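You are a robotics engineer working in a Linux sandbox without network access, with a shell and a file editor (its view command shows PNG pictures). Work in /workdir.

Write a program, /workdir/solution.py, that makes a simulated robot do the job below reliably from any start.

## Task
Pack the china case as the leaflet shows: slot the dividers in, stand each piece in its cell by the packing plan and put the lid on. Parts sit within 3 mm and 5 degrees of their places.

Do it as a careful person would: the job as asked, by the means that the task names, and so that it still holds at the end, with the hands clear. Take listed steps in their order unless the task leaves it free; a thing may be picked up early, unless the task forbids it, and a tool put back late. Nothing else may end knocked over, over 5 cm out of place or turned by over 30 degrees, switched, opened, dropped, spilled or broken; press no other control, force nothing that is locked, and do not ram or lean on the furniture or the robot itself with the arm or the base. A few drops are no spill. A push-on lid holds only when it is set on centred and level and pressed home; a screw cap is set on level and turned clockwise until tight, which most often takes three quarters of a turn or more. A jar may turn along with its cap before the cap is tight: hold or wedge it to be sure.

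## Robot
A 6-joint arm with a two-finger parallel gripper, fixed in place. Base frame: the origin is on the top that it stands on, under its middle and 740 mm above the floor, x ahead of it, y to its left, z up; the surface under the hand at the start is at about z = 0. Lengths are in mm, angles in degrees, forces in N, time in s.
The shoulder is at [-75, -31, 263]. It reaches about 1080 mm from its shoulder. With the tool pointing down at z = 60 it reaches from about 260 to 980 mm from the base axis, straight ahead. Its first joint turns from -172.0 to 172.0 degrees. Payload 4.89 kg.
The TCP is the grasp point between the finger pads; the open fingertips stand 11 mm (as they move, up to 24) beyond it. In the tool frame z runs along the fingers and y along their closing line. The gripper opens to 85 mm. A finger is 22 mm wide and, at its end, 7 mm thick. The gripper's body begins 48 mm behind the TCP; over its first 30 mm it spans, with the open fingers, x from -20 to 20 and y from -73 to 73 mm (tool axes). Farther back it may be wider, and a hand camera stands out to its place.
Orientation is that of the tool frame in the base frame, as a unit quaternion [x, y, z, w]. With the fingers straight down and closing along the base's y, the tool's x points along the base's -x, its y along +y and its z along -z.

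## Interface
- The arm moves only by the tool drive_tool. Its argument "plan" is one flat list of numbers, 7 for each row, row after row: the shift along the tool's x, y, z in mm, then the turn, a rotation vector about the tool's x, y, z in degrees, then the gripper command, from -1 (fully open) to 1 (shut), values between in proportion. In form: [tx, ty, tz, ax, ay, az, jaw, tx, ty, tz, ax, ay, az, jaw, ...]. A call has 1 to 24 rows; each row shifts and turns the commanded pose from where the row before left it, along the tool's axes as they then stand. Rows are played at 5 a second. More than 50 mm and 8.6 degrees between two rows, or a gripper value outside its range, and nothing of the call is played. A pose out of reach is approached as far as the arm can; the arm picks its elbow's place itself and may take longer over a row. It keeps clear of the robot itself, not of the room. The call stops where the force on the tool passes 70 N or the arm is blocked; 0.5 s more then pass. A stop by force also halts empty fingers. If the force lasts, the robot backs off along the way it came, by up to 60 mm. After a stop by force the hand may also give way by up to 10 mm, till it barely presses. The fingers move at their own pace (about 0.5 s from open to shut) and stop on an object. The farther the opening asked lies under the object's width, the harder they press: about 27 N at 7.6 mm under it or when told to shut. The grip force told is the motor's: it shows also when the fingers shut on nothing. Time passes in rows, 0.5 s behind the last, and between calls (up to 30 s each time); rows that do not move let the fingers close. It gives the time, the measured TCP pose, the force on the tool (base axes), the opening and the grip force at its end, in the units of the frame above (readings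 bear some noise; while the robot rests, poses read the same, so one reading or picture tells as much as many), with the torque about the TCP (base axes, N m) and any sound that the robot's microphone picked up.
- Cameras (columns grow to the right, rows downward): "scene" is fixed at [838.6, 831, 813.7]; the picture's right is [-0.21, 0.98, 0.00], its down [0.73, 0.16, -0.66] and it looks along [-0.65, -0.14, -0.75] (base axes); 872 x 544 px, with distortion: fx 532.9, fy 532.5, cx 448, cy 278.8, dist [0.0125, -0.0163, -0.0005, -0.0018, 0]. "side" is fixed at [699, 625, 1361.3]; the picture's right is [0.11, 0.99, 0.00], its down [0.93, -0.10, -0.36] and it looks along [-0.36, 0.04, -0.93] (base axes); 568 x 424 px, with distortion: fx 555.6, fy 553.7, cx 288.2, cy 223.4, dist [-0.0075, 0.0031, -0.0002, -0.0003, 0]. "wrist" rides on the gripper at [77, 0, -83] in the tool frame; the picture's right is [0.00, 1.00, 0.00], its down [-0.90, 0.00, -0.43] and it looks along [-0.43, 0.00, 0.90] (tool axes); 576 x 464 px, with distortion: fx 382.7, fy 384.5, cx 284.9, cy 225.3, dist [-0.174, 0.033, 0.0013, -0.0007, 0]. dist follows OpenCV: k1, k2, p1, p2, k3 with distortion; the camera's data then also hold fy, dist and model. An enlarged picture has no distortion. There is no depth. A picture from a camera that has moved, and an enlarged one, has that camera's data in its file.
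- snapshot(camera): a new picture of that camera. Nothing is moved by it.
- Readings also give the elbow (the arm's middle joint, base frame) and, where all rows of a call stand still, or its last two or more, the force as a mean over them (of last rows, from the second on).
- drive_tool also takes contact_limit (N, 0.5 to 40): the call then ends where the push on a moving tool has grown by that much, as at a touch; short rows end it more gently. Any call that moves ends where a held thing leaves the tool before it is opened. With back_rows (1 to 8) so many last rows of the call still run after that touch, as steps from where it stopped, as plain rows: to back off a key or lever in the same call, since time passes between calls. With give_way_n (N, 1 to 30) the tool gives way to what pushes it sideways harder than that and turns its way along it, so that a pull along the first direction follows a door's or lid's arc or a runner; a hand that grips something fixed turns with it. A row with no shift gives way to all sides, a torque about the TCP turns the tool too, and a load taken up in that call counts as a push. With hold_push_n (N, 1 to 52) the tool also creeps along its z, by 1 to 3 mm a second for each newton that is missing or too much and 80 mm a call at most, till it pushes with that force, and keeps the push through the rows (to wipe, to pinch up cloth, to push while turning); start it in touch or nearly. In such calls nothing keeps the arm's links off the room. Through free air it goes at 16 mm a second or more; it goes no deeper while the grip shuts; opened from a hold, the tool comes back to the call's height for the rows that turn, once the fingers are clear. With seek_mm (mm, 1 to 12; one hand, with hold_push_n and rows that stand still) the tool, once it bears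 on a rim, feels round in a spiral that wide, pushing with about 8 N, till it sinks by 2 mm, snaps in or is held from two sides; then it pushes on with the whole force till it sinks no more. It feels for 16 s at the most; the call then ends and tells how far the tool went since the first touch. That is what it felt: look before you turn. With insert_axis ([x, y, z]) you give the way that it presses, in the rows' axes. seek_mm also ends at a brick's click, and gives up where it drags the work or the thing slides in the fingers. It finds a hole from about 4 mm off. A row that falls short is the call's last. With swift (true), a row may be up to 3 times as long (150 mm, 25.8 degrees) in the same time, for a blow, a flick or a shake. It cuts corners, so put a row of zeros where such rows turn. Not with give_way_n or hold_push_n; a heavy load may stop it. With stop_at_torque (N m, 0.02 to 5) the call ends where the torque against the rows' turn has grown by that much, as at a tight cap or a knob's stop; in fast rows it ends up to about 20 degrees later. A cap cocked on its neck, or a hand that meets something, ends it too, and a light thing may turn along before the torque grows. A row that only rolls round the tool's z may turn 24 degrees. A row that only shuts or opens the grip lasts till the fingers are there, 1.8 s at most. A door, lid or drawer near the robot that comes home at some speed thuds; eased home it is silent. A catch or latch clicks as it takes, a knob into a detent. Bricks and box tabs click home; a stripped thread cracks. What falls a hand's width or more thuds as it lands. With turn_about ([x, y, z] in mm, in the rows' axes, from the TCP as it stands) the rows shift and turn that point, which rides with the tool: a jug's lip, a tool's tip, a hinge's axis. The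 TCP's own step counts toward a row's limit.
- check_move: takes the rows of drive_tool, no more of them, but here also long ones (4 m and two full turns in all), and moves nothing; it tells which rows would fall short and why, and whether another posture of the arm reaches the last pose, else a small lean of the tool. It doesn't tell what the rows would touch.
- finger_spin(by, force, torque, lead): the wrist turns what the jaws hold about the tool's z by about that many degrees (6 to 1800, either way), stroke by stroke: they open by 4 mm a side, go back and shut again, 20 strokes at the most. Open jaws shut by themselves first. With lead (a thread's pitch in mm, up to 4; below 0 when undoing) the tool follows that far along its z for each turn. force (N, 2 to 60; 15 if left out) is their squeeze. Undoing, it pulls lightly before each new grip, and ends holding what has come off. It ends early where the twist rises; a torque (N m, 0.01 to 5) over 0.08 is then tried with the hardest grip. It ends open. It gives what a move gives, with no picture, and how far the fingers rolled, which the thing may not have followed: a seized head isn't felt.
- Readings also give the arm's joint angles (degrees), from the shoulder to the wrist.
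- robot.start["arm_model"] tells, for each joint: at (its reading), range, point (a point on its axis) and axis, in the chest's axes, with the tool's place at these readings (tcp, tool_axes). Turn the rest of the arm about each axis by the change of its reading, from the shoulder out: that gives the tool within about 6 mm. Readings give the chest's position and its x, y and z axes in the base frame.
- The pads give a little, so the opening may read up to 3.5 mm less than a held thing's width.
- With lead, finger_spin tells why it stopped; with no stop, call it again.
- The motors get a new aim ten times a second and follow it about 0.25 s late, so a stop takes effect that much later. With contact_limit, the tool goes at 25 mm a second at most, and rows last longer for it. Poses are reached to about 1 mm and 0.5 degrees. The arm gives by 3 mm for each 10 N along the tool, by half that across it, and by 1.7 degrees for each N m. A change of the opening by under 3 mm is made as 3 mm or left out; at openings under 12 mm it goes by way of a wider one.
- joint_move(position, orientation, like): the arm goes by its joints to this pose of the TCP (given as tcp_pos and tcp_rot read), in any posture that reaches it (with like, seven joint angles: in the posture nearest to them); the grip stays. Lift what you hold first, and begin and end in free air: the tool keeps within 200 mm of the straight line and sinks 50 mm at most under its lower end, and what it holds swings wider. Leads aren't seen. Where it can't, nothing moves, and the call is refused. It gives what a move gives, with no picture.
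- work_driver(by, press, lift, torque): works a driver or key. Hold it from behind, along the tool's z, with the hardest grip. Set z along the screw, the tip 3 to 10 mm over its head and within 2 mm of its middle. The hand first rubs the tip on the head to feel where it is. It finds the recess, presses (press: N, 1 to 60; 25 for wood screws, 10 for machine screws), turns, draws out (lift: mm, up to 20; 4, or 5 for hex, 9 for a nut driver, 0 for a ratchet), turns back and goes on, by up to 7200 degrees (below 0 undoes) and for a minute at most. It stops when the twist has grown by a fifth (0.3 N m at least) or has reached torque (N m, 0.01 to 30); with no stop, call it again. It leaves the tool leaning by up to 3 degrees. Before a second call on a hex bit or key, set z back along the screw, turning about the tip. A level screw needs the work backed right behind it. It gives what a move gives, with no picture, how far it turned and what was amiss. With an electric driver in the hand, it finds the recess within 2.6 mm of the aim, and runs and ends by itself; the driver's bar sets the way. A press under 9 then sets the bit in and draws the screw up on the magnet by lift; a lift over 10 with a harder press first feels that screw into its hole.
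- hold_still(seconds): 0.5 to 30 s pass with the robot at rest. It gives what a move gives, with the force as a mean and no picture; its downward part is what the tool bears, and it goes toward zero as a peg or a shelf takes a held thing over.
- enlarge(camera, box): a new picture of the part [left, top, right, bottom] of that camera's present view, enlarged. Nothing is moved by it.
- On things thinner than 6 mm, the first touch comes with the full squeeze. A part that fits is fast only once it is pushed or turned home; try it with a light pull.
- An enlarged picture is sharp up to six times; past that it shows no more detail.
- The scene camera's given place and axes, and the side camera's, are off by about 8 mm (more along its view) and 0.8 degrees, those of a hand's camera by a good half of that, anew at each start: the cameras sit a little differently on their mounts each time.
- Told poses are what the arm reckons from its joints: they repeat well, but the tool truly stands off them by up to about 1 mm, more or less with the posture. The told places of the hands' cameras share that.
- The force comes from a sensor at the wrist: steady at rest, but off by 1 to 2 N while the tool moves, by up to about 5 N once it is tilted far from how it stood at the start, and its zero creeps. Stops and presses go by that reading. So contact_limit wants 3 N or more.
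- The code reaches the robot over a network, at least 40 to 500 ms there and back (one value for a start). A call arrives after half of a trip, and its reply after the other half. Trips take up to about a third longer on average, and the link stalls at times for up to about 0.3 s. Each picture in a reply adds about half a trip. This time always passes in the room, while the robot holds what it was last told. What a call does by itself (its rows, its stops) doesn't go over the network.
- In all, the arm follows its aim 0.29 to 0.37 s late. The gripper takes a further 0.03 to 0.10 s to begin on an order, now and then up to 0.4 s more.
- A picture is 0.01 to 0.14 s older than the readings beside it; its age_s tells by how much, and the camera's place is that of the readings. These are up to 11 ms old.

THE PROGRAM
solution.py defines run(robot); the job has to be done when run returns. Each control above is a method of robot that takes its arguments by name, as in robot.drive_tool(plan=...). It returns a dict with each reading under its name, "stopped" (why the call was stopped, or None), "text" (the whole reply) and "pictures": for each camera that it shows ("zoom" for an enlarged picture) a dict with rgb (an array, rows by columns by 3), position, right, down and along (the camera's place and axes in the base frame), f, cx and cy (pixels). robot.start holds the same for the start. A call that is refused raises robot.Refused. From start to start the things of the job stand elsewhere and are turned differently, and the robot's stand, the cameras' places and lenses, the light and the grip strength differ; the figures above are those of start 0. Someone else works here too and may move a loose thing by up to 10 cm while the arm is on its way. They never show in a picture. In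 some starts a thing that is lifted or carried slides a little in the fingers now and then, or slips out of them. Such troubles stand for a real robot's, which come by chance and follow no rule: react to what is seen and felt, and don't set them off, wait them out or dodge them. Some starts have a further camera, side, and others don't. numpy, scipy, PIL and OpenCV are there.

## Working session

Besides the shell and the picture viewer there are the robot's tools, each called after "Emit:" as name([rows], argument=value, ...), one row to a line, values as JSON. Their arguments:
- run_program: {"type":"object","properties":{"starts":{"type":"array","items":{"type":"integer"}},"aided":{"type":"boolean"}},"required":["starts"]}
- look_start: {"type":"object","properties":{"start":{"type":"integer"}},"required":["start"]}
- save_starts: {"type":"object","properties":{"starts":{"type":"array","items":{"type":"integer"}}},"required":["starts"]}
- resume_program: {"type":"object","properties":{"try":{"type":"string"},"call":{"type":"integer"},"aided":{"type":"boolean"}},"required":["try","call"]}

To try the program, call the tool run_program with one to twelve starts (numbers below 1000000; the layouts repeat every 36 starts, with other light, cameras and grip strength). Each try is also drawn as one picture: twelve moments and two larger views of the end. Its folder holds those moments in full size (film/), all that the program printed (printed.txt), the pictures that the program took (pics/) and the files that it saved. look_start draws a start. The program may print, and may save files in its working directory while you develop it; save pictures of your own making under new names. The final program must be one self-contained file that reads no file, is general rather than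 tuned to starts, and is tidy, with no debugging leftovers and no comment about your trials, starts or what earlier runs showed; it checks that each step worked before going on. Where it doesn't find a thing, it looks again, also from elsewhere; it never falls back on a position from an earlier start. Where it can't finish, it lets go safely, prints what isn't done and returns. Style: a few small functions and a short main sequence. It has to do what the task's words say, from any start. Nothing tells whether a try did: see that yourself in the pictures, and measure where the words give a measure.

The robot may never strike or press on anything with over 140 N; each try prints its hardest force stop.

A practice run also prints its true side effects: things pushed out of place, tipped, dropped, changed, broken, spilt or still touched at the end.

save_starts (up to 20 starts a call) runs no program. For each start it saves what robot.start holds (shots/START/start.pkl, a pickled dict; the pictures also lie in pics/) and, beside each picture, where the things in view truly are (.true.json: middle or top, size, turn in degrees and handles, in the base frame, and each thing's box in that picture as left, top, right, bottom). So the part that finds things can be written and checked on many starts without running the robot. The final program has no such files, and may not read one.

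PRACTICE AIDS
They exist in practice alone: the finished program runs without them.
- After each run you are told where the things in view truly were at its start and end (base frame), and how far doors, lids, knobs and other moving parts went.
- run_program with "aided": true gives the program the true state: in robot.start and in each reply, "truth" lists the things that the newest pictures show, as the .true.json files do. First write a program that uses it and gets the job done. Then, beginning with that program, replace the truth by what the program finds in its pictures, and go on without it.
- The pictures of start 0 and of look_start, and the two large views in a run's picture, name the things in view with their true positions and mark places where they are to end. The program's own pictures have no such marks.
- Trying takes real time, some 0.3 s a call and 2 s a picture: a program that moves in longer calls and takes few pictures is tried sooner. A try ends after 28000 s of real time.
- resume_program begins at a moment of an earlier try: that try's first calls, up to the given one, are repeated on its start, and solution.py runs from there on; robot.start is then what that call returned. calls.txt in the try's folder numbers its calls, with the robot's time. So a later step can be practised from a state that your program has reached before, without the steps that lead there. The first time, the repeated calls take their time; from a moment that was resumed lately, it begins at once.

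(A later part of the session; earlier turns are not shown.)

```bash
cd /workdir && cat dev/s1_shapes.py dev/s2_vision.py
```

```text
"""Pack the china case: dividers in, each piece into its cell by the plan, lid on.

Lengths are in mm, angles in degrees. A pose on the table is (x, y, yaw);
a thing that may lie propped up has (height, roll, pitch) as well.
"""
from collections import namedtuple
from itertools import chain

import cv2
import numpy as np
from scipy import ndimage
from scipy.optimize import least_squares, linear_sum_assignment
from scipy.spatial import cKDTree
from scipy.spatial.transform import Rotation


# ---------------------------------------------------------------- geometry

def spin(axis, angle):
    return Rotation.from_euler(axis, angle, degrees=True).as_matrix()


def wrap(angle, period=360):
    return (angle + period / 2) % period - period / 2


def place(pose, points):
    """Points of a thing's own frame, in the base frame."""
    x, y, yaw, height, roll, pitch = (*pose, 0, 0, 0)[:6]
    return np.asarray(points, float) @ spin('ZYX', (yaw, pitch, roll)).T + [x, y, height]


def apart(a, b):
    return np.hypot(a[0] - b[0], a[1] - b[1])


def within(pose, spot, along, across):
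    """Whether a spot lies in a rectangle about the pose."""
    return (abs(place((0, 0, -pose[2]), [*(spot[:2] - pose[:2]), 0])[:2]) < (along, across)).all()


def lattice(xs, ys, zs=(0,)):
    return np.array([(x, y, z) for x in xs for y in ys for z in zs], float)


def block(length, width, *heights):
    return lattice((-length / 2, length / 2), (-width / 2, width / 2), heights)


def border(length, width):
    """Points round a rectangle."""
    xs, ys = np.linspace(-length / 2, length / 2, 9), np.linspace(-width / 2, width / 2, 7)
    return np.vstack([lattice(xs, ys[[0, -1]]), lattice(xs[[0, -1]], ys[1:-1])])


def sheet(length, width, height):
    return lattice(*(np.linspace(-side / 2, side / 2, int(side / 8) + 1) for side in (length, width)), (height,))


def rings(*profile, count=32):
    """Points on circles (radius, height) round the upright axis."""
    a = np.linspace(0, 2 * np.pi, count, endpoint=False)
    return np.vstack([np.c_[r * np.cos(a), r * np.sin(a), np.full(count, z)] for r, z in profile])


def on_card(xs, ups, foot):
    """Points on the face of a card that leans back from its lower edge at height foot."""
    return lattice(xs, ups) @ spin('x', 61).T + [0, 0, foot]


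# ---------------------------------------------------------------- the things

# parts: convex point sets whose outlines show, the uppermost first.
# probes: (colour, weight, points, heights); a probe counts where the colour shows at all its heights.
# edge: the colour step from outside to inside of the outline. bulk: points that the hand keeps off.
# slack: how far its pose may be fitted.
Thing = namedtuple('Thing', 'name parts probes edge bulk slack', defaults=[(20, 20, 10)])
WARMER, BRIGHTER, YELLOWER = np.array([1., 0, -1]), np.array([.4, .5, .2]), np.array([.5, .6, -.5])

FLOOR, SHOULDER, RIM, PITCH = 8, 40, 50, 56
MOUTH = block(220, 108, RIM)
HANDLE = lattice((-24, -8, 8, 24), (0,))
WALLS = [('wood', 1, border(232, 120), (4, 38)), ('wood', -.7, border(266, 154), (4, 38))]
CASE = Thing('case', [np.vstack([block(246, 134, 0, SHOULDER), block(236.6, 124.6, RIM)])],
             WALLS + [('brown', -.6, HANDLE, (63,))], WARMER, sheet(246, 134, 46))
LID = Thing('lid', [block(246, 134, 42), block(246, 134, 0, 42)],
            [(c, .6 * w, p, z) for c, w, p, z in WALLS] + [('brown', .4, HANDLE, (63,))], WARMER,
            np.vstack([sheet(246, 134, 42), sheet(70, 16, 66)]))
ROWS = (-35, 35, 0)  # the rack's grooves
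RACK = Thing('rack', [block(260, 100, 0, 17)],
             [('warm', .6, border(246, 86), (3, 15)), ('warm', -.7, border(280, 120), (3, 15)),
              ('brown', .7, lattice(np.linspace(-120, 120, 9), (-45, -17, 17, 45)), (17,))], WARMER,
             sheet(260, 100, 17))


def card_probes(colour, weight, xs, ups, foot):
    rows = [on_card(xs, (up,), foot) for up in ups]
    return [(colour, weight / len(rows), row, (row[0, 2],)) for row in rows]


def card_bulk(width, length):
    """Points on a card, and on and in the wall that may be behind it."""
    return np.vstack([on_card(np.arange(-width / 2 - 10, width / 2 + 20, 15), np.arange(0, length + 20, 15), 0) - [0, 12, 0],
                      lattice(np.arange(-450, 451, 30), length / 2 + np.arange(40, 500, 45), np.arange(0, 700, 30))])


DISC_XS, DISC_UPS = 68.5 * np.arange(-1.5, 2), (83, 156)
PLAN = Thing('plan', [on_card((-150, 150), (0, 222), 31)],
             card_probes('vivid', .8, DISC_XS, DISC_UPS, 31) + card_probes('red', .3, (-36, 36), (19,), 31)
             + card_probes('white', .2, (-120, -70, 70, 120), (15,), 31)
             + card_probes('vivid', -1, DISC_XS, (50, 122), 31), BRIGHTER, card_bulk(300, 257) - [0, 15, 0])
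LEAFLET = Thing('leaflet', [on_card((-210, 210), (0, 302), 1)],
                card_probes('white', .6, (-200, -102, 0, 102, 200), (12, 140, 290), 1)
                + card_probes('warm', .4, (-150, -50, 50, 150), (65, 195), 1)
                + card_probes('white', -.5, (-228, 228), (30, 110, 190), 1)
                + card_probes('white', -.3, (-150, -50, 50, 150), (-18,), 1), BRIGHTER, card_bulk(420, 302))
SOLIDS = ((CASE, block(250, 138, 0, 66)), (LID, block(250, 138, 0, 46)), (RACK, block(264, 104, 0, 47)),
          *((card, np.vstack([card.parts[0], card.parts[0] * [1.3, 2.5, 0]])) for card in (PLAN, LEAFLET)))  # with their shade

# What the hand carries, with its x along the hand's heading. The pads close at pinch on width.
# slack: how far the outline in the fingers may be fitted (x, y, z, pitch).
# end: a point on the end that shows a lengthwise slide. bottom: points that keep off the things below.
Item = namedtuple('Item', 'name parts edge pinch width slack end bottom')


def divider(name, length):
    pinch = 83 - length / 2  # its rear end is then just behind the camera; it sags a little about the pads
    return Item(name, [block(length, 4, 47)], BRIGHTER, np.array([pinch, 0, 36]), 4, (.01, .3, .01, .01),
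                (-length / 2 - .02 * pinch, 0, 47), border(length, 4) + [0, 0, 5])


def piece(name, parts, width):
    return Item(name, parts, None, np.array([0, 0, 57]), width, (6, .5, 6, .01), None, rings((21, 0), (22, 30), count=8))


LONG, SHORT = divider('long divider', 226), divider('short divider', 114)
COVER = Item('lid', [block(246, 134, 42)], WARMER, np.array([0, 0, 58]), 16, (.01, .5, 6, 4),
             (34.4, 0, 65.4), border(246, 134))

EGG_CUP = [rings((19.7, 62)), rings((22.4, 62), (22, 48), (19.5, 34), (14, 24)), rings((19, 0), (19, 3))]
CORDIAL = [rings((18.5, 64)), rings((21.5, 64), (17.5, 0))]
SHAKER = [rings((11, 66)), rings((11, 66), (16.5, 61.2)), rings((16.3, 57), (16.3, 49.5)),
          rings((16.3, 49.5), (21.5, 21), (21, 0))]

# circles: those that show whole from above. ink: its colour on the plan, against the paper's.
Kind = namedtuple('Kind', 'item circles ink')
KINDS = {
    'yellow': Kind(piece('yellow egg cup', EGG_CUP, 45), ((19.7, 62), (22.4, 62)), (1, .85, .3)),
    'blue': Kind(piece('blue egg cup', EGG_CUP, 45), ((19.7, 62), (22.4, 62)), (.22, .38, .75)),
    'dark': Kind(piece('pepper shaker', SHAKER, 34), ((11, 66), (16.5, 61.2)), (.24, .24, .25)),
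    'white': Kind(piece('salt shaker', SHAKER, 34), ((11, 66), (16.5, 61.2)), (1.04, 1.04, 1.06)),
    'red': Kind(piece('cordial cup', CORDIAL, 43), ((18.5, 64), (21.5, 64)), (.75, .22, .23)),
}
CONTENTS = ('yellow', 'yellow', 'blue', 'blue', 'dark', 'white', 'red', 'red')  # in the leaflet's order
SHAKERS = ('dark', 'white')
Sighting = namedtuple('Sighting', 'score kind foot')

SLOPE = 3.5  # of a piece's axis when it lies on its side


def on_its_side(kind):
    """A fallen piece with its top towards +x, as a thing to find and as an item to take."""
    item = KINDS[kind].item
    *parts, pinch = (part @ spin('y', 90 - SLOPE).T + [-32, 0, 19] for part in (*item.parts, item.pinch))
    parts = parts[:1:-1] if kind in SHAKERS else parts[1:]
    body = lattice((-24, -14, -4) if kind in SHAKERS else (2, 12, 22), (-12, 0, 12))
    probes = [(kind, .6, body, (24,)), ('table', .5, border(92, 70), (20,)),
              ('table', -.5, lattice(range(-28, 29, 8), (0,)), (24,))]
    return (Thing('fallen ' + item.name, parts, probes, None, None),
            item._replace(pinch=pinch + [1, 0, 0], width=item.width + 1, bottom=pinch + border(120, 44) - [0, 0, 22]))


def lying_flat(item, notches):
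    """A fallen divider with its upper edge towards +y, as a thing to find and as an item to take."""
    length = np.ptp(item.bottom[:, 0])
    face, around = border(length - 12, 30), border(length + 16, 58)
    probes = [('tan', .7, face, (4,)), ('tan', -.6, around, (2,)), ('tan', -.2, notches, (4,)),
              ('table', -.3, face, (4,)), ('table', .3, around, (2,))]
    return (Thing('fallen ' + item.name, [block(length, 42, 0, 4)], probes, YELLOWER, None, (20, 20, 10, 15, 8, 6)),
            item._replace(pinch=np.array([0, 0, 10]), width=42, bottom=border(length, 42)))


FALLEN = {LONG.name: lying_flat(LONG, lattice((-PITCH, 0, PITCH), (7, 12, 17))),
          SHORT.name: lying_flat(SHORT, lattice((0,), (-7, -12, -17))), **{kind: on_its_side(kind) for kind in KINDS}}


# ---------------------------------------------------------------- seeing

def colour_masks(rgb):
    """Where each colour shows, judged against the blue of the table so that the light cancels."""
    logs = np.log(rgb + 8)
    warmth = logs @ np.float32([.5, .5, -1])
    lit = logs.mean(2) > np.log(45)
    table = lit & (warmth <= min(np.percentile(warmth, 45), -.08))
    logs = logs - (np.median(logs[table], 0) if table.sum() > 200 else np.log(np.float32([105, 135, 170])))
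    a, b, light = logs[..., 0] - logs[..., 1], logs @ np.float32([.5, .5, -1]), logs.mean(2)
    red, warm = a > .2 + np.maximum(b, .1), b > .5
    masks = dict(
        warm=warm & ~red, red=red, blue=b < -.17,
        yellow=warm & (a < .13 + .27 * b),
        wood=warm & (a > .13 + .27 * b) & (a < .27 + .39 * b),
        brown=(warm & (a > .27 + .39 * b) | (b > .25) & (a > .05 + .72 * b)) & ~red,  # glossy, it turns pink
        white=(b > .14) & ~warm & (abs(a - .72 * b) < .1) & (light > -.5),
        dark=(light < -.6) & (abs(b - .1) < .3) & ~red,
        table=(abs(a) < .11) & (abs(b) < .14))
    masks['warm'] |= masks['brown']
    masks['tan'] = (b > .28) & (light > -.45) & ~red & ~masks['brown']
    masks['vivid'] = masks['yellow'] | masks['blue'] | masks['dark'] | red
    return {name: mask.astype(np.float32) for name, mask in masks.items()}


class View:
    """A picture without distortion; mount is its camera's error (shift, turn) in the camera's axes."""

    def __init__(self, picture, mount):
        self.rgb = cv2.GaussianBlur(picture['rgb'].astype(np.float32), (0, 0), .7)
        self.masks = colour_masks(self.rgb)
        self.f, self.middle = picture['f'], np.array([picture['cx'], picture['cy']])
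        self.told_place = np.array(picture['position'], float)
        self.told_axes = np.array([picture['right'], picture['down'], picture['along']], float).T
        self.mount = mount

    def frame(self, mount=None):
        mount = self.mount if mount is None else mount
        return (self.told_place + self.told_axes @ mount[:3],
                self.told_axes @ Rotation.from_rotvec(mount[3:], degrees=True).as_matrix())

    def pixels(self, points, mount=None):
        origin, axes = self.frame(mount)
        seen = (points - origin) @ axes
        return seen[..., :2] / np.maximum(seen[..., 2:], 1e-3) * self.f + self.middle

    def inside(self, pixels, margin=3):
        return ((pixels > margin) & (pixels < np.array(self.rgb.shape[1::-1]) - 1 - margin)).all(-1)

    def sample(self, image, points):
        pixels = np.clip(self.pixels(points), -9, 9999).astype(np.float32)
        return cv2.remap(image, pixels.reshape(-1, *pixels.shape[-2:]), None, cv2.INTER_LINEAR)

    def share(self, colour, points):
        return float(self.sample(self.masks[colour], points).mean())

    def hide(self, solid):
        """Take it for bare table where this convex set of points shows."""
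        pixels = self.pixels(solid)
        if abs(pixels).max() < 1e5:
            for colour, mask in self.masks.items():
                cv2.fillConvexPoly(mask, cv2.convexHull(pixels.astype(np.int32)), int(colour == 'table'))

    def scale(self, point):
        """Pixels per mm near a point."""
        return self.f / np.linalg.norm(point - self.frame()[0])


def ground(centre, span, step, z=0):
    ticks = step * np.arange(-int(span / step), int(span / step) + 1)
    xs, ys = np.meshgrid(centre[0] + ticks, centre[1] + ticks, indexing='ij')
    return np.dstack([xs, ys, np.full(xs.shape, z)])


def search(view, thing, centre, span, yaws, step=6):
    """The score and pose at which a thing's colours fit the view best, within span of centre."""
    pad = int(max(np.hypot(p[:, 0], p[:, 1]).max() for _, _, p, _ in thing.probes) / step) + 2
    grid = ground(centre, span + pad * step, step)
    size = len(grid) - 2 * pad
    maps = [np.min([view.sample(view.masks[colour], grid + [0, 0, z]) for z in heights], 0) * weight / len(points)
            for colour, weight, points, heights in thing.probes]
    best, too_far = (-np.inf, None), np.linalg.norm(ground((0, 0), span, step), axis=2) > span + step
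    for yaw in yaws:
        score = np.float32(-1) * too_far
        for plane, (_, _, points, _) in zip(maps, thing.probes):
            for i, j, _ in np.rint(place((0, 0, yaw), points) / step).astype(int) + pad:
                score += plane[i:i + size, j:j + size]
        score = cv2.GaussianBlur(score, (0, 0), .6)
        i, j = np.unravel_index(score.argmax(), score.shape)
        if score[i, j] > best[0]:
            best = (float(score[i, j]), np.array([*grid[i + pad, j + pad, :2], yaw]))
    return best


def outline(view, parts, mount):
    """Samples along the visible outline: corner indices and fractions, pixels and outward normals."""
    found, nearer, first = [], [], 0
    for part in parts:
        corners = np.clip(view.pixels(part, mount), -5000, 5000)
        hull = cv2.convexHull(corners.astype(np.float32), returnPoints=False)[:, 0]
        starts, ends = corners[hull], corners[np.roll(hull, -1)]
        lengths = np.linalg.norm(ends - starts, axis=1) + 1e-9
        normals = (ends - starts)[:, ::-1] * [1, -1] / lengths[:, None]
        run = np.arange(1, lengths.sum(), 4)
        side = np.searchsorted(np.cumsum(lengths), run).clip(0, len(hull) - 1)
        along = 1 - (np.cumsum(lengths)[side] - run) / lengths[side]
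        pixels = starts[side] + along[:, None] * (ends - starts)[side]
        shown = view.inside(pixels)
        for on_edge, outward in nearer:
            shown &= (pixels @ outward.T - (on_edge * outward).sum(1)).max(1) > 1.5
        found.append(np.c_[first + hull[side], first + np.roll(hull, -1)[side], along, pixels, normals[side]][shown])
        nearer.append((starts, normals))
        first += len(part)
    found = np.vstack(found)
    return found[:, 0].astype(int), found[:, 1].astype(int), found[:, 2:3], found[:, 3:5], found[:, 5:]


def edge_offsets(view, pixels, normals, reach, edge):
    """How far along each normal the clearest colour step lies, and whether there is one."""
    steps = np.arange(-reach - 1.5, reach + 1.6, .5)
    lines = pixels[:, None] + normals[:, None] * steps[:, None]
    profile = np.mean([cv2.remap(view.rgb, (lines + side * normals[:, None, ::-1] * [1, -1]).astype(np.float32), None,
                                 cv2.INTER_LINEAR, borderMode=cv2.BORDER_REPLICATE) for side in (-1.3, 0, 1.3)], 0)
    change = profile[:, :-2] - profile[:, 2:]
    slope = np.linalg.norm(change, axis=2) if edge is None else change @ edge
    left, mid, right = slope[:, :-2], slope[:, 1:-1], slope[:, 2:]
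    peaks = np.where((mid > left) & (mid >= right), np.minimum(mid, 25) / (1 + (steps[2:-2] / reach) ** 2), 0)
    at = (np.arange(len(pixels)), peaks.argmax(1))
    shift = .25 * (left[at] - right[at]) / np.minimum(left[at] - 2 * mid[at] + right[at], -1e-6)
    return steps[2:-2][at[1]] + shift.clip(-.5, .5), (peaks[at] > 0) & (mid[at] > 5)


def fit(views, shape, edge, guess, slack, reaches):
    """Fit an outline to the views. shape(values) gives the parts and the camera's mount (None: as known).

    Gives the values, how unsure each is, and for each view the share of the outline that was met.
    """
    guess, slack = np.append(guess, 0.), np.append(slack, .05)  # the last value: edges seem shifted by the blur
    values = guess
    for reach in reaches:
        parts, mount = shape(values[:-1])
        aims = []
        for view in views:
            i, j, along, pixels, normals = outline(view, parts, mount)
            if len(i) < 12:
                return values[:-1], slack[:-1], np.zeros(len(views))
            scale = view.scale(parts[0].mean(0))
            offsets, seen = edge_offsets(view, pixels, normals, max(reach * scale, 1.5), edge)
            aims.append((i[seen], j[seen], along[seen], normals[seen], ((pixels * normals).sum(1) + offsets)[seen], len(i)))

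        def misses(tried):
            parts, mount = shape(tried[:-1])
            corners = [view.pixels(np.vstack(parts), mount) for view in views]
            return [((c[i] + along * (c[j] - c[i])) * normals).sum(1) + .6 * np.tanh(tried[-1] / .6) - aim
                    for c, (i, j, along, normals, aim, _) in zip(corners, aims)]

        result = least_squares(lambda tried: np.concatenate([*misses(tried), (tried - guess) / slack]), values,
                               loss='cauchy', f_scale=max(reach * scale / 4, .4), x_scale=slack, max_nfev=15)
        values = result.x
    doubt = np.sqrt(np.diag(np.linalg.inv(result.jac.T @ result.jac + np.diag(.01 / slack ** 2))))
    met = [np.sum(abs(miss) < max(.9, .5 * scale)) / aim[-1] for miss, aim in zip(misses(values), aims)]
    return values[:-1], doubt[:-1], np.array(met)


def refine(views, thing, pose, reaches=(12, 8, 4, 2, 1), slack=None):
    """Fit the pose of a thing on the table."""
    slack = slack or thing.slack
    return fit(views, lambda p: ([place(p, part) for part in thing.parts], None), thing.edge,
               (*pose, 0, 0, 0)[:len(slack)], slack, reaches)


def traced(view, part):
    """The share of a part's outline along which the view shows an edge."""
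    *_, pixels, normals = outline(view, [part], None)
    return edge_offsets(view, pixels, normals, max(1.5 * view.scale(part[0]), 1.2), None)[1].mean() if len(pixels) else 0


def divider_shift(view, end, axes):
    """How far along axes' x a divider's rear end lies from where it was expected; 0 if no end shows."""
    shifts = np.arange(-22, 22, .25)
    points = end + lattice(shifts, (-3.9, -3.4, -.7, .7, 3.4, 3.9)) @ axes.T
    lanes = np.log(view.sample(view.rgb, points) + 8).reshape(len(shifts), 3, 2, 3).mean(2)

    def differs(steps):
        return np.linalg.norm(steps - .8 * steps.mean(-1, keepdims=True), axis=-1)

    contrast = differs(lanes[:, ::2] - lanes[:, 1:2]).min(1)
    foreign = differs(lanes[:, 1] - np.median(lanes[shifts > 12, 1], 0))
    shown = np.minimum(contrast / (foreign + .03) / 1.5, 1) * view.inside(view.pixels(end + shifts[:, None] * axes[:, 0]), 0)
    shift = shifts[np.cumsum(.5 - shown).argmax()]
    lens = (view.frame()[0] - end) @ axes  # from behind, the outline ends at the lower corner
    return shift + max(shift - lens[0], 0) * 42 / lens[2] if abs(shift) < 14 else 0


def handle_shift(view, end, axes):
    """How far along axes' x the dark handle's front end lies from where it was expected."""
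    shifts = np.arange(-14, 14, .2)
    light = view.sample(view.rgb, end + lattice(shifts, (-3, 0, 3)) @ axes.T)[0, :, 1].reshape(-1, 3).mean(1)
    return shifts[ndimage.gaussian_filter1d(light, 3, order=1).argmax()]


def in_fingers(view, item, pinch, axes):
    """How a held item has slid (x, y, z) and pitched from its grip at pinch, and the share of its outline met."""
    def placed(points, values):
        return pinch + ((points - item.pinch) @ spin('y', values[3]).T + values[:3]) @ axes.T

    fits = [fit([view], lambda values: ([placed(part, values) for part in item.parts], None), item.edge,
                np.multiply(item.slack, start), item.slack, (4, 2.5, 1.5, .8, .5))
            for start in ((0, 0, 0, 0), (-1, 0, 0, 0), (1, 0, 0, 0), (0, 0, -1, 0))]
    values, _, met = max(fits, key=lambda found: found[2][0])
    if item.end:
        shift = handle_shift if item is COVER else divider_shift
        values[0] += shift(view, placed(item.end, values), axes @ spin('y', values[3]))
    return values * [1, 0, 1, 1], met[0]  # the fingers keep it in their middle


def pin_down(view, thing, guess):
    """The pose of a thing near guess, and whether the view leaves no doubt of it."""
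    searches = ((12, 4), (150, 180 if thing.bulk is None else 40))
    starts = [search(view, thing, guess, span, guess[2] + np.arange(-turn, turn + 1, 4))[1] for span, turn in searches]
    options = []
    for start in (*starts, starts[1] + [0, 0, 180]):
        pose, doubt, met = refine([view], thing, start)
        colours = sum(weight * view.share(colour, place(pose, points) + [0, 0, heights[-1]])
                      for colour, weight, points, heights in thing.probes)
        mistaken = (thing is CASE or thing is LID) and (traced(view, place(pose, MOUTH)) > .4) != (thing is CASE)
        options.append((colours + met[0] - mistaken - (doubt[:3].max() > 2), pose))
    quality, pose = max(options, key=lambda option: option[0])
    note('pin', thing.name, np.round([o[0] for o in options], 2), pose.round(1))
    return pose, quality > (1.25 if thing.bulk is None else 1.1)


def stands_still(view, case):
    """Whether this view, even of a part, shows the case where it was."""
    pose, _, met = refine([view], CASE, case, (3, 2, 1), (.5, .5, .15))
    note('still', (pose - case).round(2), met.round(2))
    return met[0] > .35 and apart(pose, case) < 2.5


def calibrate(views, case):
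    """The case's pose and the wrist camera's mount, from views of the case from all round."""
    values, _, met = fit(views, lambda v: ([place(v[:3], CASE.parts[0])], v[3:]), CASE.edge,
                         [*case, *views[0].mount], (20, 20, 10, 8, 8, 8, 1, 1, 1), (16, 12, 8, 4, 2, 1, 1))
    return values[:3], values[3:], met


def align(view, case):
    """Set a fixed camera's mount right by the case's known pose. True if that worked."""
    fits = [fit([view], lambda mount: ([place(case, CASE.parts[0])], mount), CASE.edge, (0, 0, 0, *turn),
                (8, 8, 8, 1, 1, 1), (12, 8, 4, 2)) for turn in lattice(*[np.linspace(-1.6, 1.6, 5)] * 2)]
    mount, _, met = max(fits, key=lambda found: found[2][0] - .03 * np.linalg.norm(found[0][3:]))
    view.mount[:] = mount if met[0] > .78 else 0
    return met[0] > .78


def label_share(views, case):
    """How much of the label shows on the case's -y side, in the views from that side."""
    label = place(case, lattice(np.linspace(-32, 32, 17), (-67,), np.linspace(12, 28, 5)))
    outward = -spin('z', case[2])[:, 1]
    return max((view.share('red', label) for view in views if (view.frame()[0] - label[0]) @ outward > 60), default=0)


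def roundness(view, circles, grid):
    """At each point of the grid, how well the edges follow these circles about it (up to 1)."""
    step, total = grid[1, 0, 0] - grid[0, 0, 0], 0
    for radius, height in circles:
        plane = view.sample(view.rgb, grid + [0, 0, height])
        gy, gx = (cv2.Sobel(plane, -1, *order) / 8 for order in ((1, 0), (0, 1)))
        strength = (gx ** 2 + gy ** 2).sum(2) + 12
        ticks = np.arange(-int(radius / step) - 2, int(radius / step) + 3)
        spots = ticks[:, None] + 1j * ticks
        ring = np.exp(-(abs(spots) - radius / step) ** 2)
        ring = ring / ring.sum() * np.exp(2j * np.angle(spots))
        total += (cv2.filter2D((gx ** 2 - gy ** 2).sum(2) / strength, -1, ring.real)
                  + cv2.filter2D(2 * (gx * gy).sum(2) / strength, -1, ring.imag))
    return total / len(circles)


def colouring(view, kind, foot):
    """How well the colours of something round that stands at foot suit this kind of piece (up to 1)."""
    towards = view.frame()[0] - foot
    front = spin('z', np.degrees(np.arctan2(towards[1], towards[0])))
    flank = rings((21, 20), (21, 30), (19, 38)) if kind in SHAKERS else rings((21.3, 62), (21.5, 52))
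    flank = flank[(flank[:, 0] > 12) | (flank[:, 2] > 60)] @ front.T + foot
    mouth = rings((6, 62), (14, 62)) + foot
    if kind == 'red':
        return view.share('red', np.vstack([flank, mouth]))
    if kind in ('yellow', 'blue'):
        return min(2 * view.share(kind, flank), 1 - view.share(kind, mouth))
    plain = 1 - 2 * sum(view.share(c, np.vstack([flank, rings((21, 61)) + foot])) for c in ('blue', 'yellow', 'red'))
    body, near = view.sample(view.rgb, flank), view.sample(view.rgb, rings((32, 20), (42, 20)) + foot)
    paler = np.log((np.median(body[..., 0]) + 8) / (np.percentile(near[..., 0], 35) + 8))
    pale = np.clip(view.share('white', flank) + paler + .3, 0, 1)
    return min(plain, pale if kind == 'white' else 1 - pale)


def lookalikes(view, kind, foot):
    """The kinds that this view cannot tell from this one: from straight above, a shaker's cap hides its colour."""
    lens = view.frame()[0] - foot
    return SHAKERS if kind in SHAKERS and np.hypot(*lens[:2]) < .12 * lens[2] else (kind,)


def refine_piece(view, kind, foot):
    """Where a piece stands exactly, and the share of its outline that was met."""
    parts = KINDS[kind].item.parts[:None if foot[2] == 0 else 2]
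    spot, _, met = fit([view], lambda p: ([part + [*p, foot[2]] for part in parts], None), None, foot[:2], (5, 5), (2, 1.2, .8))
    return np.array([*spot, foot[2]]), met[0]


def spot_pieces(view, centre, span, least=1.5):
    """Sightings of the pieces that stand round centre, and at its height."""
    grid, found = ground(centre, span, 1.6, centre[2]), []
    shown = view.inside(view.pixels(grid + [0, 0, 62]), 10)
    for circles in dict.fromkeys(kind.circles for kind in KINDS.values()):
        score = roundness(view, circles, grid) * shown
        for i, j in np.argwhere((score > .4) & (score == cv2.dilate(score, np.ones((9, 9))))):
            suits, kind = max((colouring(view, kind, grid[i, j]), kind) for kind in KINDS if KINDS[kind].circles == circles)
            if suits > .45:
                foot, met = refine_piece(view, kind, grid[i, j])
                found.append(Sighting(score[i, j] + .3 * suits + met, kind, foot))
    return distinct(sighting for sighting in found if sighting.score > least)


def distinct(sightings):
    """Of sightings at the same place the surest, and these in order."""
    kept = []
    for sighting in sorted(sightings, key=lambda sighting: -sighting.score):
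        if all(apart(sighting.foot, other.foot) > 36 for other in kept):
            kept.append(sighting)
    return kept


def piece_in_cell(view, kind, middle):
    """Where a piece of this kind stands in the cell with this middle, or None."""
    grid = ground(middle, 40, 1, FLOOR)
    score = roundness(view, KINDS[kind].circles, grid)[33:-33, 33:-33]
    foot, met = refine_piece(view, kind, grid[33:-33, 33:-33].reshape(-1, 3)[score.argmax()])
    note('sits', (foot - middle)[:2].round(1), kind, round(float(score.max()), 2), round(met, 2))
    return foot if score.max() + met > 1.25 else None


def spot_dividers(view, rack):
    """The dividers that stand in the rack, as (item, row, pose)."""
    found, along = [], np.arange(-170, 171.)
    for row in ROWS:
        lanes = place(rack, lattice(along, row + np.arange(-13, 14), (47,))).reshape(len(along), -1, 3)
        light = ndimage.uniform_filter(np.log(view.sample(view.rgb, lanes)[..., :2] + 8), (3, 2, 1))
        ridge = np.minimum(*((light[:, 4:-4] - beside).max(2) for beside in (light[:, :-8], light[:, 8:])))
        ridge = (ridge * (view.sample(view.masks['tan'], lanes)[:, 4:-4] > .5)).max(1)
        strips = ndimage.label(ndimage.binary_closing(ndimage.median_filter(ridge, 7) > .1, np.ones(13)))[0]
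        for strip, in ndimage.find_objects(strips):
            for item in (LONG, SHORT):
                if abs(len(along[strip]) - np.ptp(item.bottom[:, 0])) < 16:
                    found.append((item, row, np.array([*place(rack, [along[strip].mean(), row, 0])[:2], rack[2]])))
    return found


def read_plan(view, card):
    """Each kind of piece with the middle of its cell, the label being towards -y; None if the card isn't clear."""
    face = view.sample(view.rgb, place(card, on_card(np.linspace(-140, 140, 20), np.linspace(10, 210, 15), 31)))[0]
    paper = np.median(face[face.sum(1) >= np.median(face.sum(1))], 0)
    cells, unlike = [], []
    for up, across in zip(DISC_UPS, (-.5, .5)):
        for x, along in zip(DISC_XS, np.arange(-1.5, 2)):
            disc = place(card, on_card(x + np.linspace(-8, 8, 5), up + np.linspace(-8, 8, 5), 31))
            ink = np.median(view.sample(view.rgb, disc)[0], 0) / paper
            cells.append((PITCH * along, PITCH * across))
            unlike.append([np.linalg.norm(ink - KINDS[kind].ink) for kind in CONTENTS])
    kinds, chosen = linear_sum_assignment(np.transpose(unlike))
    if np.array(unlike)[chosen, kinds].max() < .28:
        return [(CONTENTS[kind], cells[cell]) for kind, cell in zip(kinds, chosen)]
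```

```bash
cd /workdir && cat dev/s3_arm.py dev/s4_bench.py
```

```text
# ---------------------------------------------------------------- moving

SHOULDER_AT = np.array([60., 0, 263])
STAND = sheet(280, 356, 100) + [15, -42, 0]
ABOVE_ALL, TRAVEL = 330, 170  # heights of the TCP
STRETCH, ROLL = 806, 176  # the most for the arm and for its last joint
PAD, TIP = 12, 24  # beyond the TCP: where the pads take hold, and the shut fingers' ends
OPEN_HAND = [block(150, 100, -250, -60) + [35, 0, 0], *(block(30, 36, -50, 15) + [0, y, 0] for y in (-58, 58))]

# The fingers point down; the camera faces along heading; tilt swings the fingers that way, lean to its left.
Stance = namedtuple('Stance', 'position heading tilt lean', defaults=[0, 0])
DOWNWARD = np.diag([-1., 1, -1])


def attitude(stance):
    return spin('ZYX', (stance.heading, -stance.tilt, stance.lean)) @ DOWNWARD


def lifted(stance, by):
    return stance._replace(position=stance.position + [0, 0, by])


def descent(stance):
    return [lifted(stance, by) for by in (0, 12, 24, 36)]


def at_height(stance, height):
    return lifted(stance, height - stance.position[2])


def turn_between(a, b):
    return abs(wrap(np.subtract(a[1:], b[1:]))).max()


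def alike(a, b):
    return apart(a.position, b.position) < 8 and turn_between(a, b) < 9


def grip_stance(pinch, *angles):
    """The stance at which the pads close on this point."""
    return Stance(pinch - PAD * attitude(Stance(pinch, *angles))[:, 2], *angles)


def posture(stance):
    """The first and last joint's angles, the arm's stretch and the middles of the wrist housings."""
    axes = attitude(stance)
    centre = stance.position - 242 * axes[:, 2]
    out = centre - SHOULDER_AT
    swing = np.degrees(np.arctan2(out[1], out[0]) - np.arcsin(min(134 / np.hypot(out[0], out[1]), 1)))
    across = spin('z', swing)[:, 1]
    link = np.cross(axes[:, 2], across)
    link /= np.linalg.norm(link)
    roll = np.degrees(np.arctan2(np.cross(-link, axes[:, 0]) @ axes[:, 2], -link @ axes[:, 0]))
    inner = centre - 100 * link - 134 * across
    ahead = (inner - SHOULDER_AT) @ spin('z', swing)[:, 0]
    stretch = np.hypot(ahead, inner[2] - SHOULDER_AT[2]) * np.sign(ahead)
    return swing, roll, stretch, np.array([centre, centre - 100 * link, inner])


def in_reach(stance):
    _, roll, stretch, _ = posture(stance)
    return abs(roll) < ROLL and 170 < stretch < STRETCH


def hand(opening):
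    """Balls (x, y, z, radius in the tool's frame) that cover the fingers, the gripper and its camera."""
    half = opening / 2
    balls = [(x, side * (half + 4), z, 6) for x in (-6, 6) for side in (-1, 1) for z in (16, 0)]
    balls += [ball for side in (-1, 1) for ball in ((0, side * (half + 14), -28, 14), (0, side * 52, -63, 23))]
    return np.array(balls + [(0, 0, -95, 42), (0, 0, -150, 45), (72, 0, -103, 36)], float)


def drawn_in(stance):
    """The stance, moved towards the shoulder as far as the arm is too short for it."""
    while posture(stance)[2] > STRETCH + 4:
        stance = stance._replace(position=stance.position - (stance.position - SHOULDER_AT) * [.001, .001, 0])
    return stance


def line(start, end, step):
    """Stances along a straight way, turning the way round that the last joint allows."""
    swings = [posture(stance)[0] for stance in (start, end)]
    ends = np.array([[*s.position, swing + wrap(s.heading - swing), s.tilt, s.lean] for s, swing in zip((start, end), swings)])
    way = ends[1] - ends[0]
    count = int(max(np.linalg.norm(way[:3]) / step, abs(way[3:]).sum() / 7.5)) + 1
    return [drawn_in(Stance(p[:3], *p[3:])) for p in np.linspace(*ends, count + 1)[1:]]


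def along(corners, step):
    return [stance for start, end in zip(corners, corners[1:]) for stance in line(start, end, step)]


def kept_out(stance, radius):
    """The stance, moved at least this far out from the shoulder, with the last joint as it was."""
    out = (stance.position - SHOULDER_AT) * [1, 1, 0]
    moved = stance._replace(position=stance.position + out * max(radius / np.linalg.norm(out) - 1, 0))
    return moved._replace(heading=stance.heading + posture(moved)[0] - posture(stance)[0])


def route(start, end, height, radius):
    """The corners of a way: up, on to this height and radius, across, and down again."""
    up, down = ([s, at_height(s, max(s.position[2], TRAVEL)), kept_out(at_height(s, max(s.position[2], height)), radius)]
                for s in (start, end))
    return [drawn_in(corner) for corner in up + down[::-1]]


def roomy(options, room, wanted, least):
    """The options that have the room wanted, in their order; then the others, the roomiest first."""
    tight = []
    for option in options:
        gap = room(option)
        if gap >= wanted:
            yield option
        elif gap > least:
            tight.append((gap, option))
    note('WARN tight', np.round(sorted(gap for gap, _ in tight)[-1:]))
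    yield from (option for _, option in sorted(tight, key=lambda found: -found[0]))


class Setback(Exception):
    """A step did not work out; it may be tried again."""


def require(condition, otherwise):
    if not condition:
        raise Setback(otherwise)


class Arm:
    def __init__(self, robot):
        self.robot, self.reading = robot, robot.start
        self.jaw, self.mounts = -1., {camera: np.zeros(6) for camera in robot.start['pictures']}

    @property
    def position(self):
        return np.array(self.reading['tcp_pos'], float)

    @property
    def axes(self):
        return Rotation.from_quat(self.reading['tcp_rot']).as_matrix()

    @property
    def stance(self):
        return Stance(self.position, *Rotation.from_matrix(self.axes @ DOWNWARD).as_euler('ZYX', degrees=True) * [1, -1, 1])

    def rows(self, poses):
        rows, at, axes = [], self.position, self.axes
        for position, new_axes in poses:
            turn = Rotation.from_matrix(axes.T @ new_axes).as_rotvec(degrees=True)
            rows.append([*axes.T @ (position - at), *turn, self.jaw])
            at, axes = position, new_axes
        return rows

    def can_pass(self, corners):
        """Whether the arm's joints and the robot's own body let the tool go by these corners."""
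        way = along(corners, 36)
        way = way[::-(len(way) // 24 + 1)][::-1]
        try:
            reply = self.robot.check_move(plan=np.ravel(self.rows((s.position, attitude(s)) for s in way)).tolist())
        except self.robot.Refused:
            return False
        return 'fall short' not in reply['text']

    def follow(self, poses, **options):
        """Drive through poses (position, axes). True if nothing stopped the tool."""
        rows = self.rows(poses)
        for first in range(0, len(rows), 24):
            try:
                self.reading = self.robot.drive_tool(plan=np.ravel(rows[first:first + 24]).tolist(), **options)
            except self.robot.Refused as refusal:
                raise Setback(f'a move was refused: {refusal}')
            if self.reading['stopped']:
                return False
        return True

    def travel(self, stances, **options):
        """Drive through stances. True if the tool got to the last."""
        return (self.follow([(s.position, attitude(s)) for s in stances], **options)
                and np.linalg.norm(self.position - stances[-1].position) < 8)

    def move(self, stance, step=36, **options):
        return self.travel(line(self.stance, stance, step), **options)

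    def feel_down(self, stance, step=5, force=4):
        """Go down gently to the stance or to the first touch. Gives the height that is left over."""
        self.move(stance, step, contact_limit=force)
        return self.position[2] - stance.position[2]

    def settle(self, stance):
        """The joints stick within half a degree: twice the same swing onto the stance cancels that."""
        axes = attitude(stance)
        aside = (stance.position + [3, 3, 8], axes @ Rotation.from_rotvec([1.5, 1.5, 2], degrees=True).as_matrix())
        for _ in range(2):
            self.follow([aside, (stance.position, axes)])

    def wiggle(self, size, stance):
        """Feel about with a light push, along, across and by turning."""
        here, beats = self.position, np.linspace(0, 2 * np.pi, 25)[1:]
        way = [Stance(here + place((0, 0, stance.heading), [size * np.sin(t), size * np.sin(3 * t), 0]),
                      stance.heading + .4 * size * np.sin(2 * t), stance.tilt) for t in beats]
        self.travel(way, hold_push_n=3.5, insert_axis=(self.axes.T @ [0, 0, -1]).tolist())

    def set_opening(self, width):
        self.jaw = float(np.clip(1 - width / 42.5, -1, 1))
        self.follow([(self.position, self.axes)])

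    def grip(self, least=0):
        """Shut the fingers, no further than this. True if something is between them."""
        self.set_opening(least)
        return self.reading['opening'] > least + 1.5

    def look(self, camera='wrist'):
        height, width = self.robot.start['pictures'][camera]['rgb'].shape[:2]
        picture = self.robot.enlarge(camera=camera, box=[0, 0, width, height])['pictures']['zoom']
        return View(picture, self.mounts[camera])


# ---------------------------------------------------------------- the table

class Bench:
    """What is known of the things on the table, and the ways of the hand among them."""

    def __init__(self, robot):
        self.arm = Arm(robot)
        self.poses, self.plan = {}, []
        self.loose, self.racked = [], []  # the pieces that stand about; the dividers in the rack
        self.fitted, self.packed = set(), set()  # the dividers and lid that are in place; the cells that are filled
        self.held = None  # the item in the fingers and the stance at which it was taken
        self.setbacks, self.blocked = 0, []  # in the present step; the stances short of which the hand met something
        self.cameras = [camera for camera in ('scene', 'side') if camera in robot.start['pictures']]
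        eye, along = (np.array(robot.start['pictures']['scene'][key]) for key in ('position', 'along'))
        self.middle = (eye - along * eye[2] / along[2]) * [1, 1, 0]
        self.left_at = self.middle  # where the hand last let go

    @property
    def case(self):
        return self.poses[CASE.name]

    def cell_floor(self, cell):
        return place(self.case, [*cell, FLOOR])

    def racked_faces(self):
        return [place(pose, lattice(np.linspace(-.51, .51, 24) * np.ptp(item.bottom[:, 0]), (-3, 3), (16, 32, 48)))
                for item, _, pose in self.racked]

    def obstacles(self):
        points = [place(self.poses[thing.name], thing.bulk) for thing in (CASE, LID, RACK, PLAN, LEAFLET)
                  if thing.name in self.poses and not (thing is LID and self.held and self.held[0] is COVER)]
        feet = [sighting.foot for sighting in self.loose] + [self.cell_floor(cell) for cell in self.packed]
        pieces = [rings((22, 62), (22, 40), (22, 20), count=20) + foot for foot in feet]
        return cKDTree(np.vstack([STAND, *points, *pieces, *self.racked_faces()]))

    def room(self, stances, opening, obstacles):
        """The least gap between hand, wrist or load and the obstacles, or between the hand's body and the table."""
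        balls = hand(opening)
        if self.held:
            item, taken = self.held
            load = (item.bottom - item.pinch) @ attitude(taken._replace(heading=0)) + [0, 0, PAD]
            balls = np.vstack([np.c_[load, np.full(len(load), 3)], balls])
        middles = np.array([np.vstack([s.position + balls[:, :3] @ attitude(s).T, posture(s)[3]]) for s in stances])
        radii = np.r_[balls[:, 3], 50, 50, 50]
        return min((obstacles.query(middles)[0] - radii).min(), (middles[..., 2] - radii)[:, radii > 10].min() - 5)

    def reaches(self, stance):
        """Whether the arm gets there, and a little nearer to its shoulder too."""
        inward = (SHOULDER_AT - stance.position) * [1, 1, 0] / apart(stance.position, SHOULDER_AT)
        return self.arm.can_pass(route(self.arm.stance, stance._replace(position=stance.position + 8 * inward), TRAVEL, 620))

    def choose(self, stances, opening, wanted=12):
        """The first stance that is in reach and leaves the hand and its last joint the room wanted, else the roomiest."""
        def room(stance):
            return min(self.room(descent(stance), opening, obstacles), ROLL - 1 - abs(posture(stance)[1]))

        obstacles = self.obstacles()
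        stances = (s for s in stances if in_reach(s) and in_reach(at_height(s, max(TRAVEL, s.position[2]))))
        stance = next(filter(self.reaches, roomy(stances, room, wanted, -8)), None)
        require(stance, 'the hand cannot get there')
        return stance

    def go(self, stance):
        """Travel there, as low and as straight as the things on the way and the robot's body allow."""
        arm, obstacles, opening = self.arm, self.obstacles(), self.arm.reading['opening']
        ends = [at_height(s, max(s.position[2], TRAVEL)) for s in (arm.stance, stance)]
        least = min(self.room(ends, opening, obstacles), 0) - 6
        ways = (route(arm.stance, stance, height, radius) for radius in (0, 450, 620) for height in (TRAVEL, 220, 275, ABOVE_ALL))
        ways = roomy(ways, lambda way: self.room(along(way[1:5], 20), opening, obstacles), 10, least)
        corners = next(filter(arm.can_pass, ways), None)
        require(corners, 'the arm finds no way')
        for last, corner in zip(corners, corners[1:]):
            if np.linalg.norm(corner.position - last.position) + turn_between(corner, last) > 2:
                arrived = arm.move(corner) or not arm.reading['stopped'] and arm.move(corner)
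                require(arrived, 'the arm was stopped on its way, or lost its load')

    def look_at(self, spot, height, heading):
        """A view from above, facing along heading or the opposite way as nearly as can be."""
        heading += 180 * (abs(wrap(heading - self.arm.stance.heading)) > 90)
        turns = (0, 180, 30, -30, 150, -150, 60, -60, 90, -90)
        self.go(self.choose((Stance(place((*spot[:2], heading + turn), [-short, 0, height]), heading + turn)
                             for short in (0, 50, 100, 150, 220, 300) for turn in turns), 85))
        return self.arm.look()

    def tour(self):
        """Views of the whole table from the hand, beginning near it and keeping in front of the cards."""
        bearing = np.degrees(np.arctan2(self.middle[1], self.middle[0] - SHOULDER_AT[0]))
        stops = [Stance(place((*SHOULDER_AT[:2], bearing + turn), [out, 0, ABOVE_ALL]), bearing + turn + facing)
                 for turn in (-33, -11, 11, 33) for out, facing in ((480, 0), (790, 0), (420, 140))]
        hub, obstacles = Stance(self.middle + [0, 0, ABOVE_ALL], bearing), self.obstacles()
        stops = [stop for stop in stops if self.room(line(hub, stop, 20), 85, obstacles) > 20 and self.reaches(stop)]
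        self.arm.set_opening(85)
        while stops:
            stops.sort(key=lambda stop: -apart(stop.position, self.arm.position))
            self.go(stops.pop())
            yield self.arm.look()

    def all_views(self):
        return chain(map(self.arm.look, self.cameras), self.tour())

    def cleared(self, view, thing):
        """The view; for a fallen thing, without the robot and all that is known to stand."""
        if thing.bulk is None:
            view.hide(np.vstack([STAND, STAND * [1, 1, 0]]))
            for part in OPEN_HAND:
                view.hide(self.arm.position + part @ self.arm.axes.T)
            for other, solid in SOLIDS:
                if other.name in self.poses and not (other is RACK and thing.edge is YELLOWER):  # a divider shows on it
                    view.hide(place(self.poses[other.name], solid))
            for faces in self.racked_faces():
                view.hide(faces)
            for seen in self.loose:
                view.hide(rings((23, 0), (23, 64)) + seen.foot)
        return view

    def glimpse(self, view, thing):
        """How well a thing's colours fit the view, and roughly where."""
        yaws = range(0, 180 if thing is CASE or thing is LID else 360, 5)
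        return search(self.cleared(view, thing), thing, self.middle, 620, yaws)

    def guesses(self, thing):
        """Where it was or was lost; then the likeliest places in one view after the other."""
        if thing.name in self.poses:
            yield self.poses[thing.name]
        elif thing.bulk is None:
            yield np.array([*self.left_at[:2], self.arm.stance.heading - 90])
        for view in self.all_views():
            likely = []
            while len(likely) < 3:
                score, pose = self.glimpse(view, thing)
                note('guess', thing.name, round(score, 2), pose.round())
                if score < (.55 if likely else .4):
                    break
                likely.append(pose)
                view.hide(place(pose, np.vstack(thing.parts)))
            yield from likely

    def inspect(self, thing, guess, height):
        """A close view of a thing near guess, and its pose; None if that isn't it or the hand can't get there."""
        for _ in range(2):
            try:
                view = self.look_at(guess, height, guess[2] + 90)
            except Setback:
                return None
            if thing.bulk is None:
                self.note_pieces(view)
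                require(all(FALLEN[seen.kind][0] is not thing for seen in self.loose), 'a piece was overlooked')
            pose, sure = pin_down(self.cleared(view, thing), thing, guess)
            if apart(pose, guess) < 25:
                break
            guess = pose
        return (view, pose) if sure else None

    def find(self, thing, height=220):
        """Go and look at a thing: where it was, else where the fixed cameras or a tour show it."""
        self.arm.set_opening(85)
        for view, pose in filter(None, (self.inspect(thing, guess, height) for guess in self.guesses(thing))):
            if thing is CASE and CASE.name in self.poses:  # the label stays on its side
                pose[2] = self.case[2] + wrap(pose[2] - self.case[2], 180)
            self.poses[thing.name] = pose
            return view
        raise Setback(f'the {thing.name} is not to be seen')

    def find_fallen(self, name):
        """The pose of a fallen divider or piece, and the item that it makes as it lies."""
        thing, item = FALLEN[name]
        view = self.find(thing, TRAVEL)
        pose = self.poses.pop(thing.name)
        if len(pose) > 3:  # it takes a second view to tell whether it is propped up, and how
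            pose = refine([view, self.look_at(pose, TRAVEL, pose[2])], thing, pose)[0]
            note('propped', pose.round(1))
            beyond_doubt = (abs(pose[3:]) > (4, 6, 2)) & (pose[3] > 4)
            pose[3:] = (pose[3:] - (2, 0, 0)) * beyond_doubt  # blurred, it seems a little nearer than it is
        return pose, item

    def note_pieces(self, view):
        """Add the pieces that this view shows standing on the table, or in a cell that isn't packed yet."""
        for seen in spot_pieces(view, self.middle, 620):
            if within(self.case, seen.foot, 130, 75):
                if any(apart(seen.foot, self.cell_floor(cell)) < 28 for cell in self.packed):
                    continue
                seen = next(iter(spot_pieces(view, seen.foot + [0, 0, FLOOR], 40)), seen)
            if len(lookalikes(view, seen.kind, seen.foot)) == 1:
                self.loose = distinct(self.loose + [seen])

    def claim_piece(self, kind):
        """Where a loose piece of this kind stands, or None; it is struck off the list."""
        views = self.tour()
        while not any(seen.kind == kind for seen in self.loose):
            view = next(views, None)
            if view is None:
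                return None
            self.note_pieces(view)
        return self.loose.pop([seen.kind for seen in self.loose].index(kind)).foot

    def bare_spots(self):
        """Places where the table is bare, those at an easy distance from the shoulder first."""
        view, grid = self.arm.look('scene'), ground(self.middle, 400, 10)
        bare = cv2.blur(view.sample(view.masks['table'], grid), (11, 11))
        spots = grid[::3, ::3][bare[::3, ::3] > .97]
        spots = spots[self.obstacles().query(spots + [0, 0, 30])[0] > 55]
        return sorted(spots, key=lambda spot: abs(apart(spot, SHOULDER_AT) - 600) + apart(spot, self.middle) / 2)
```

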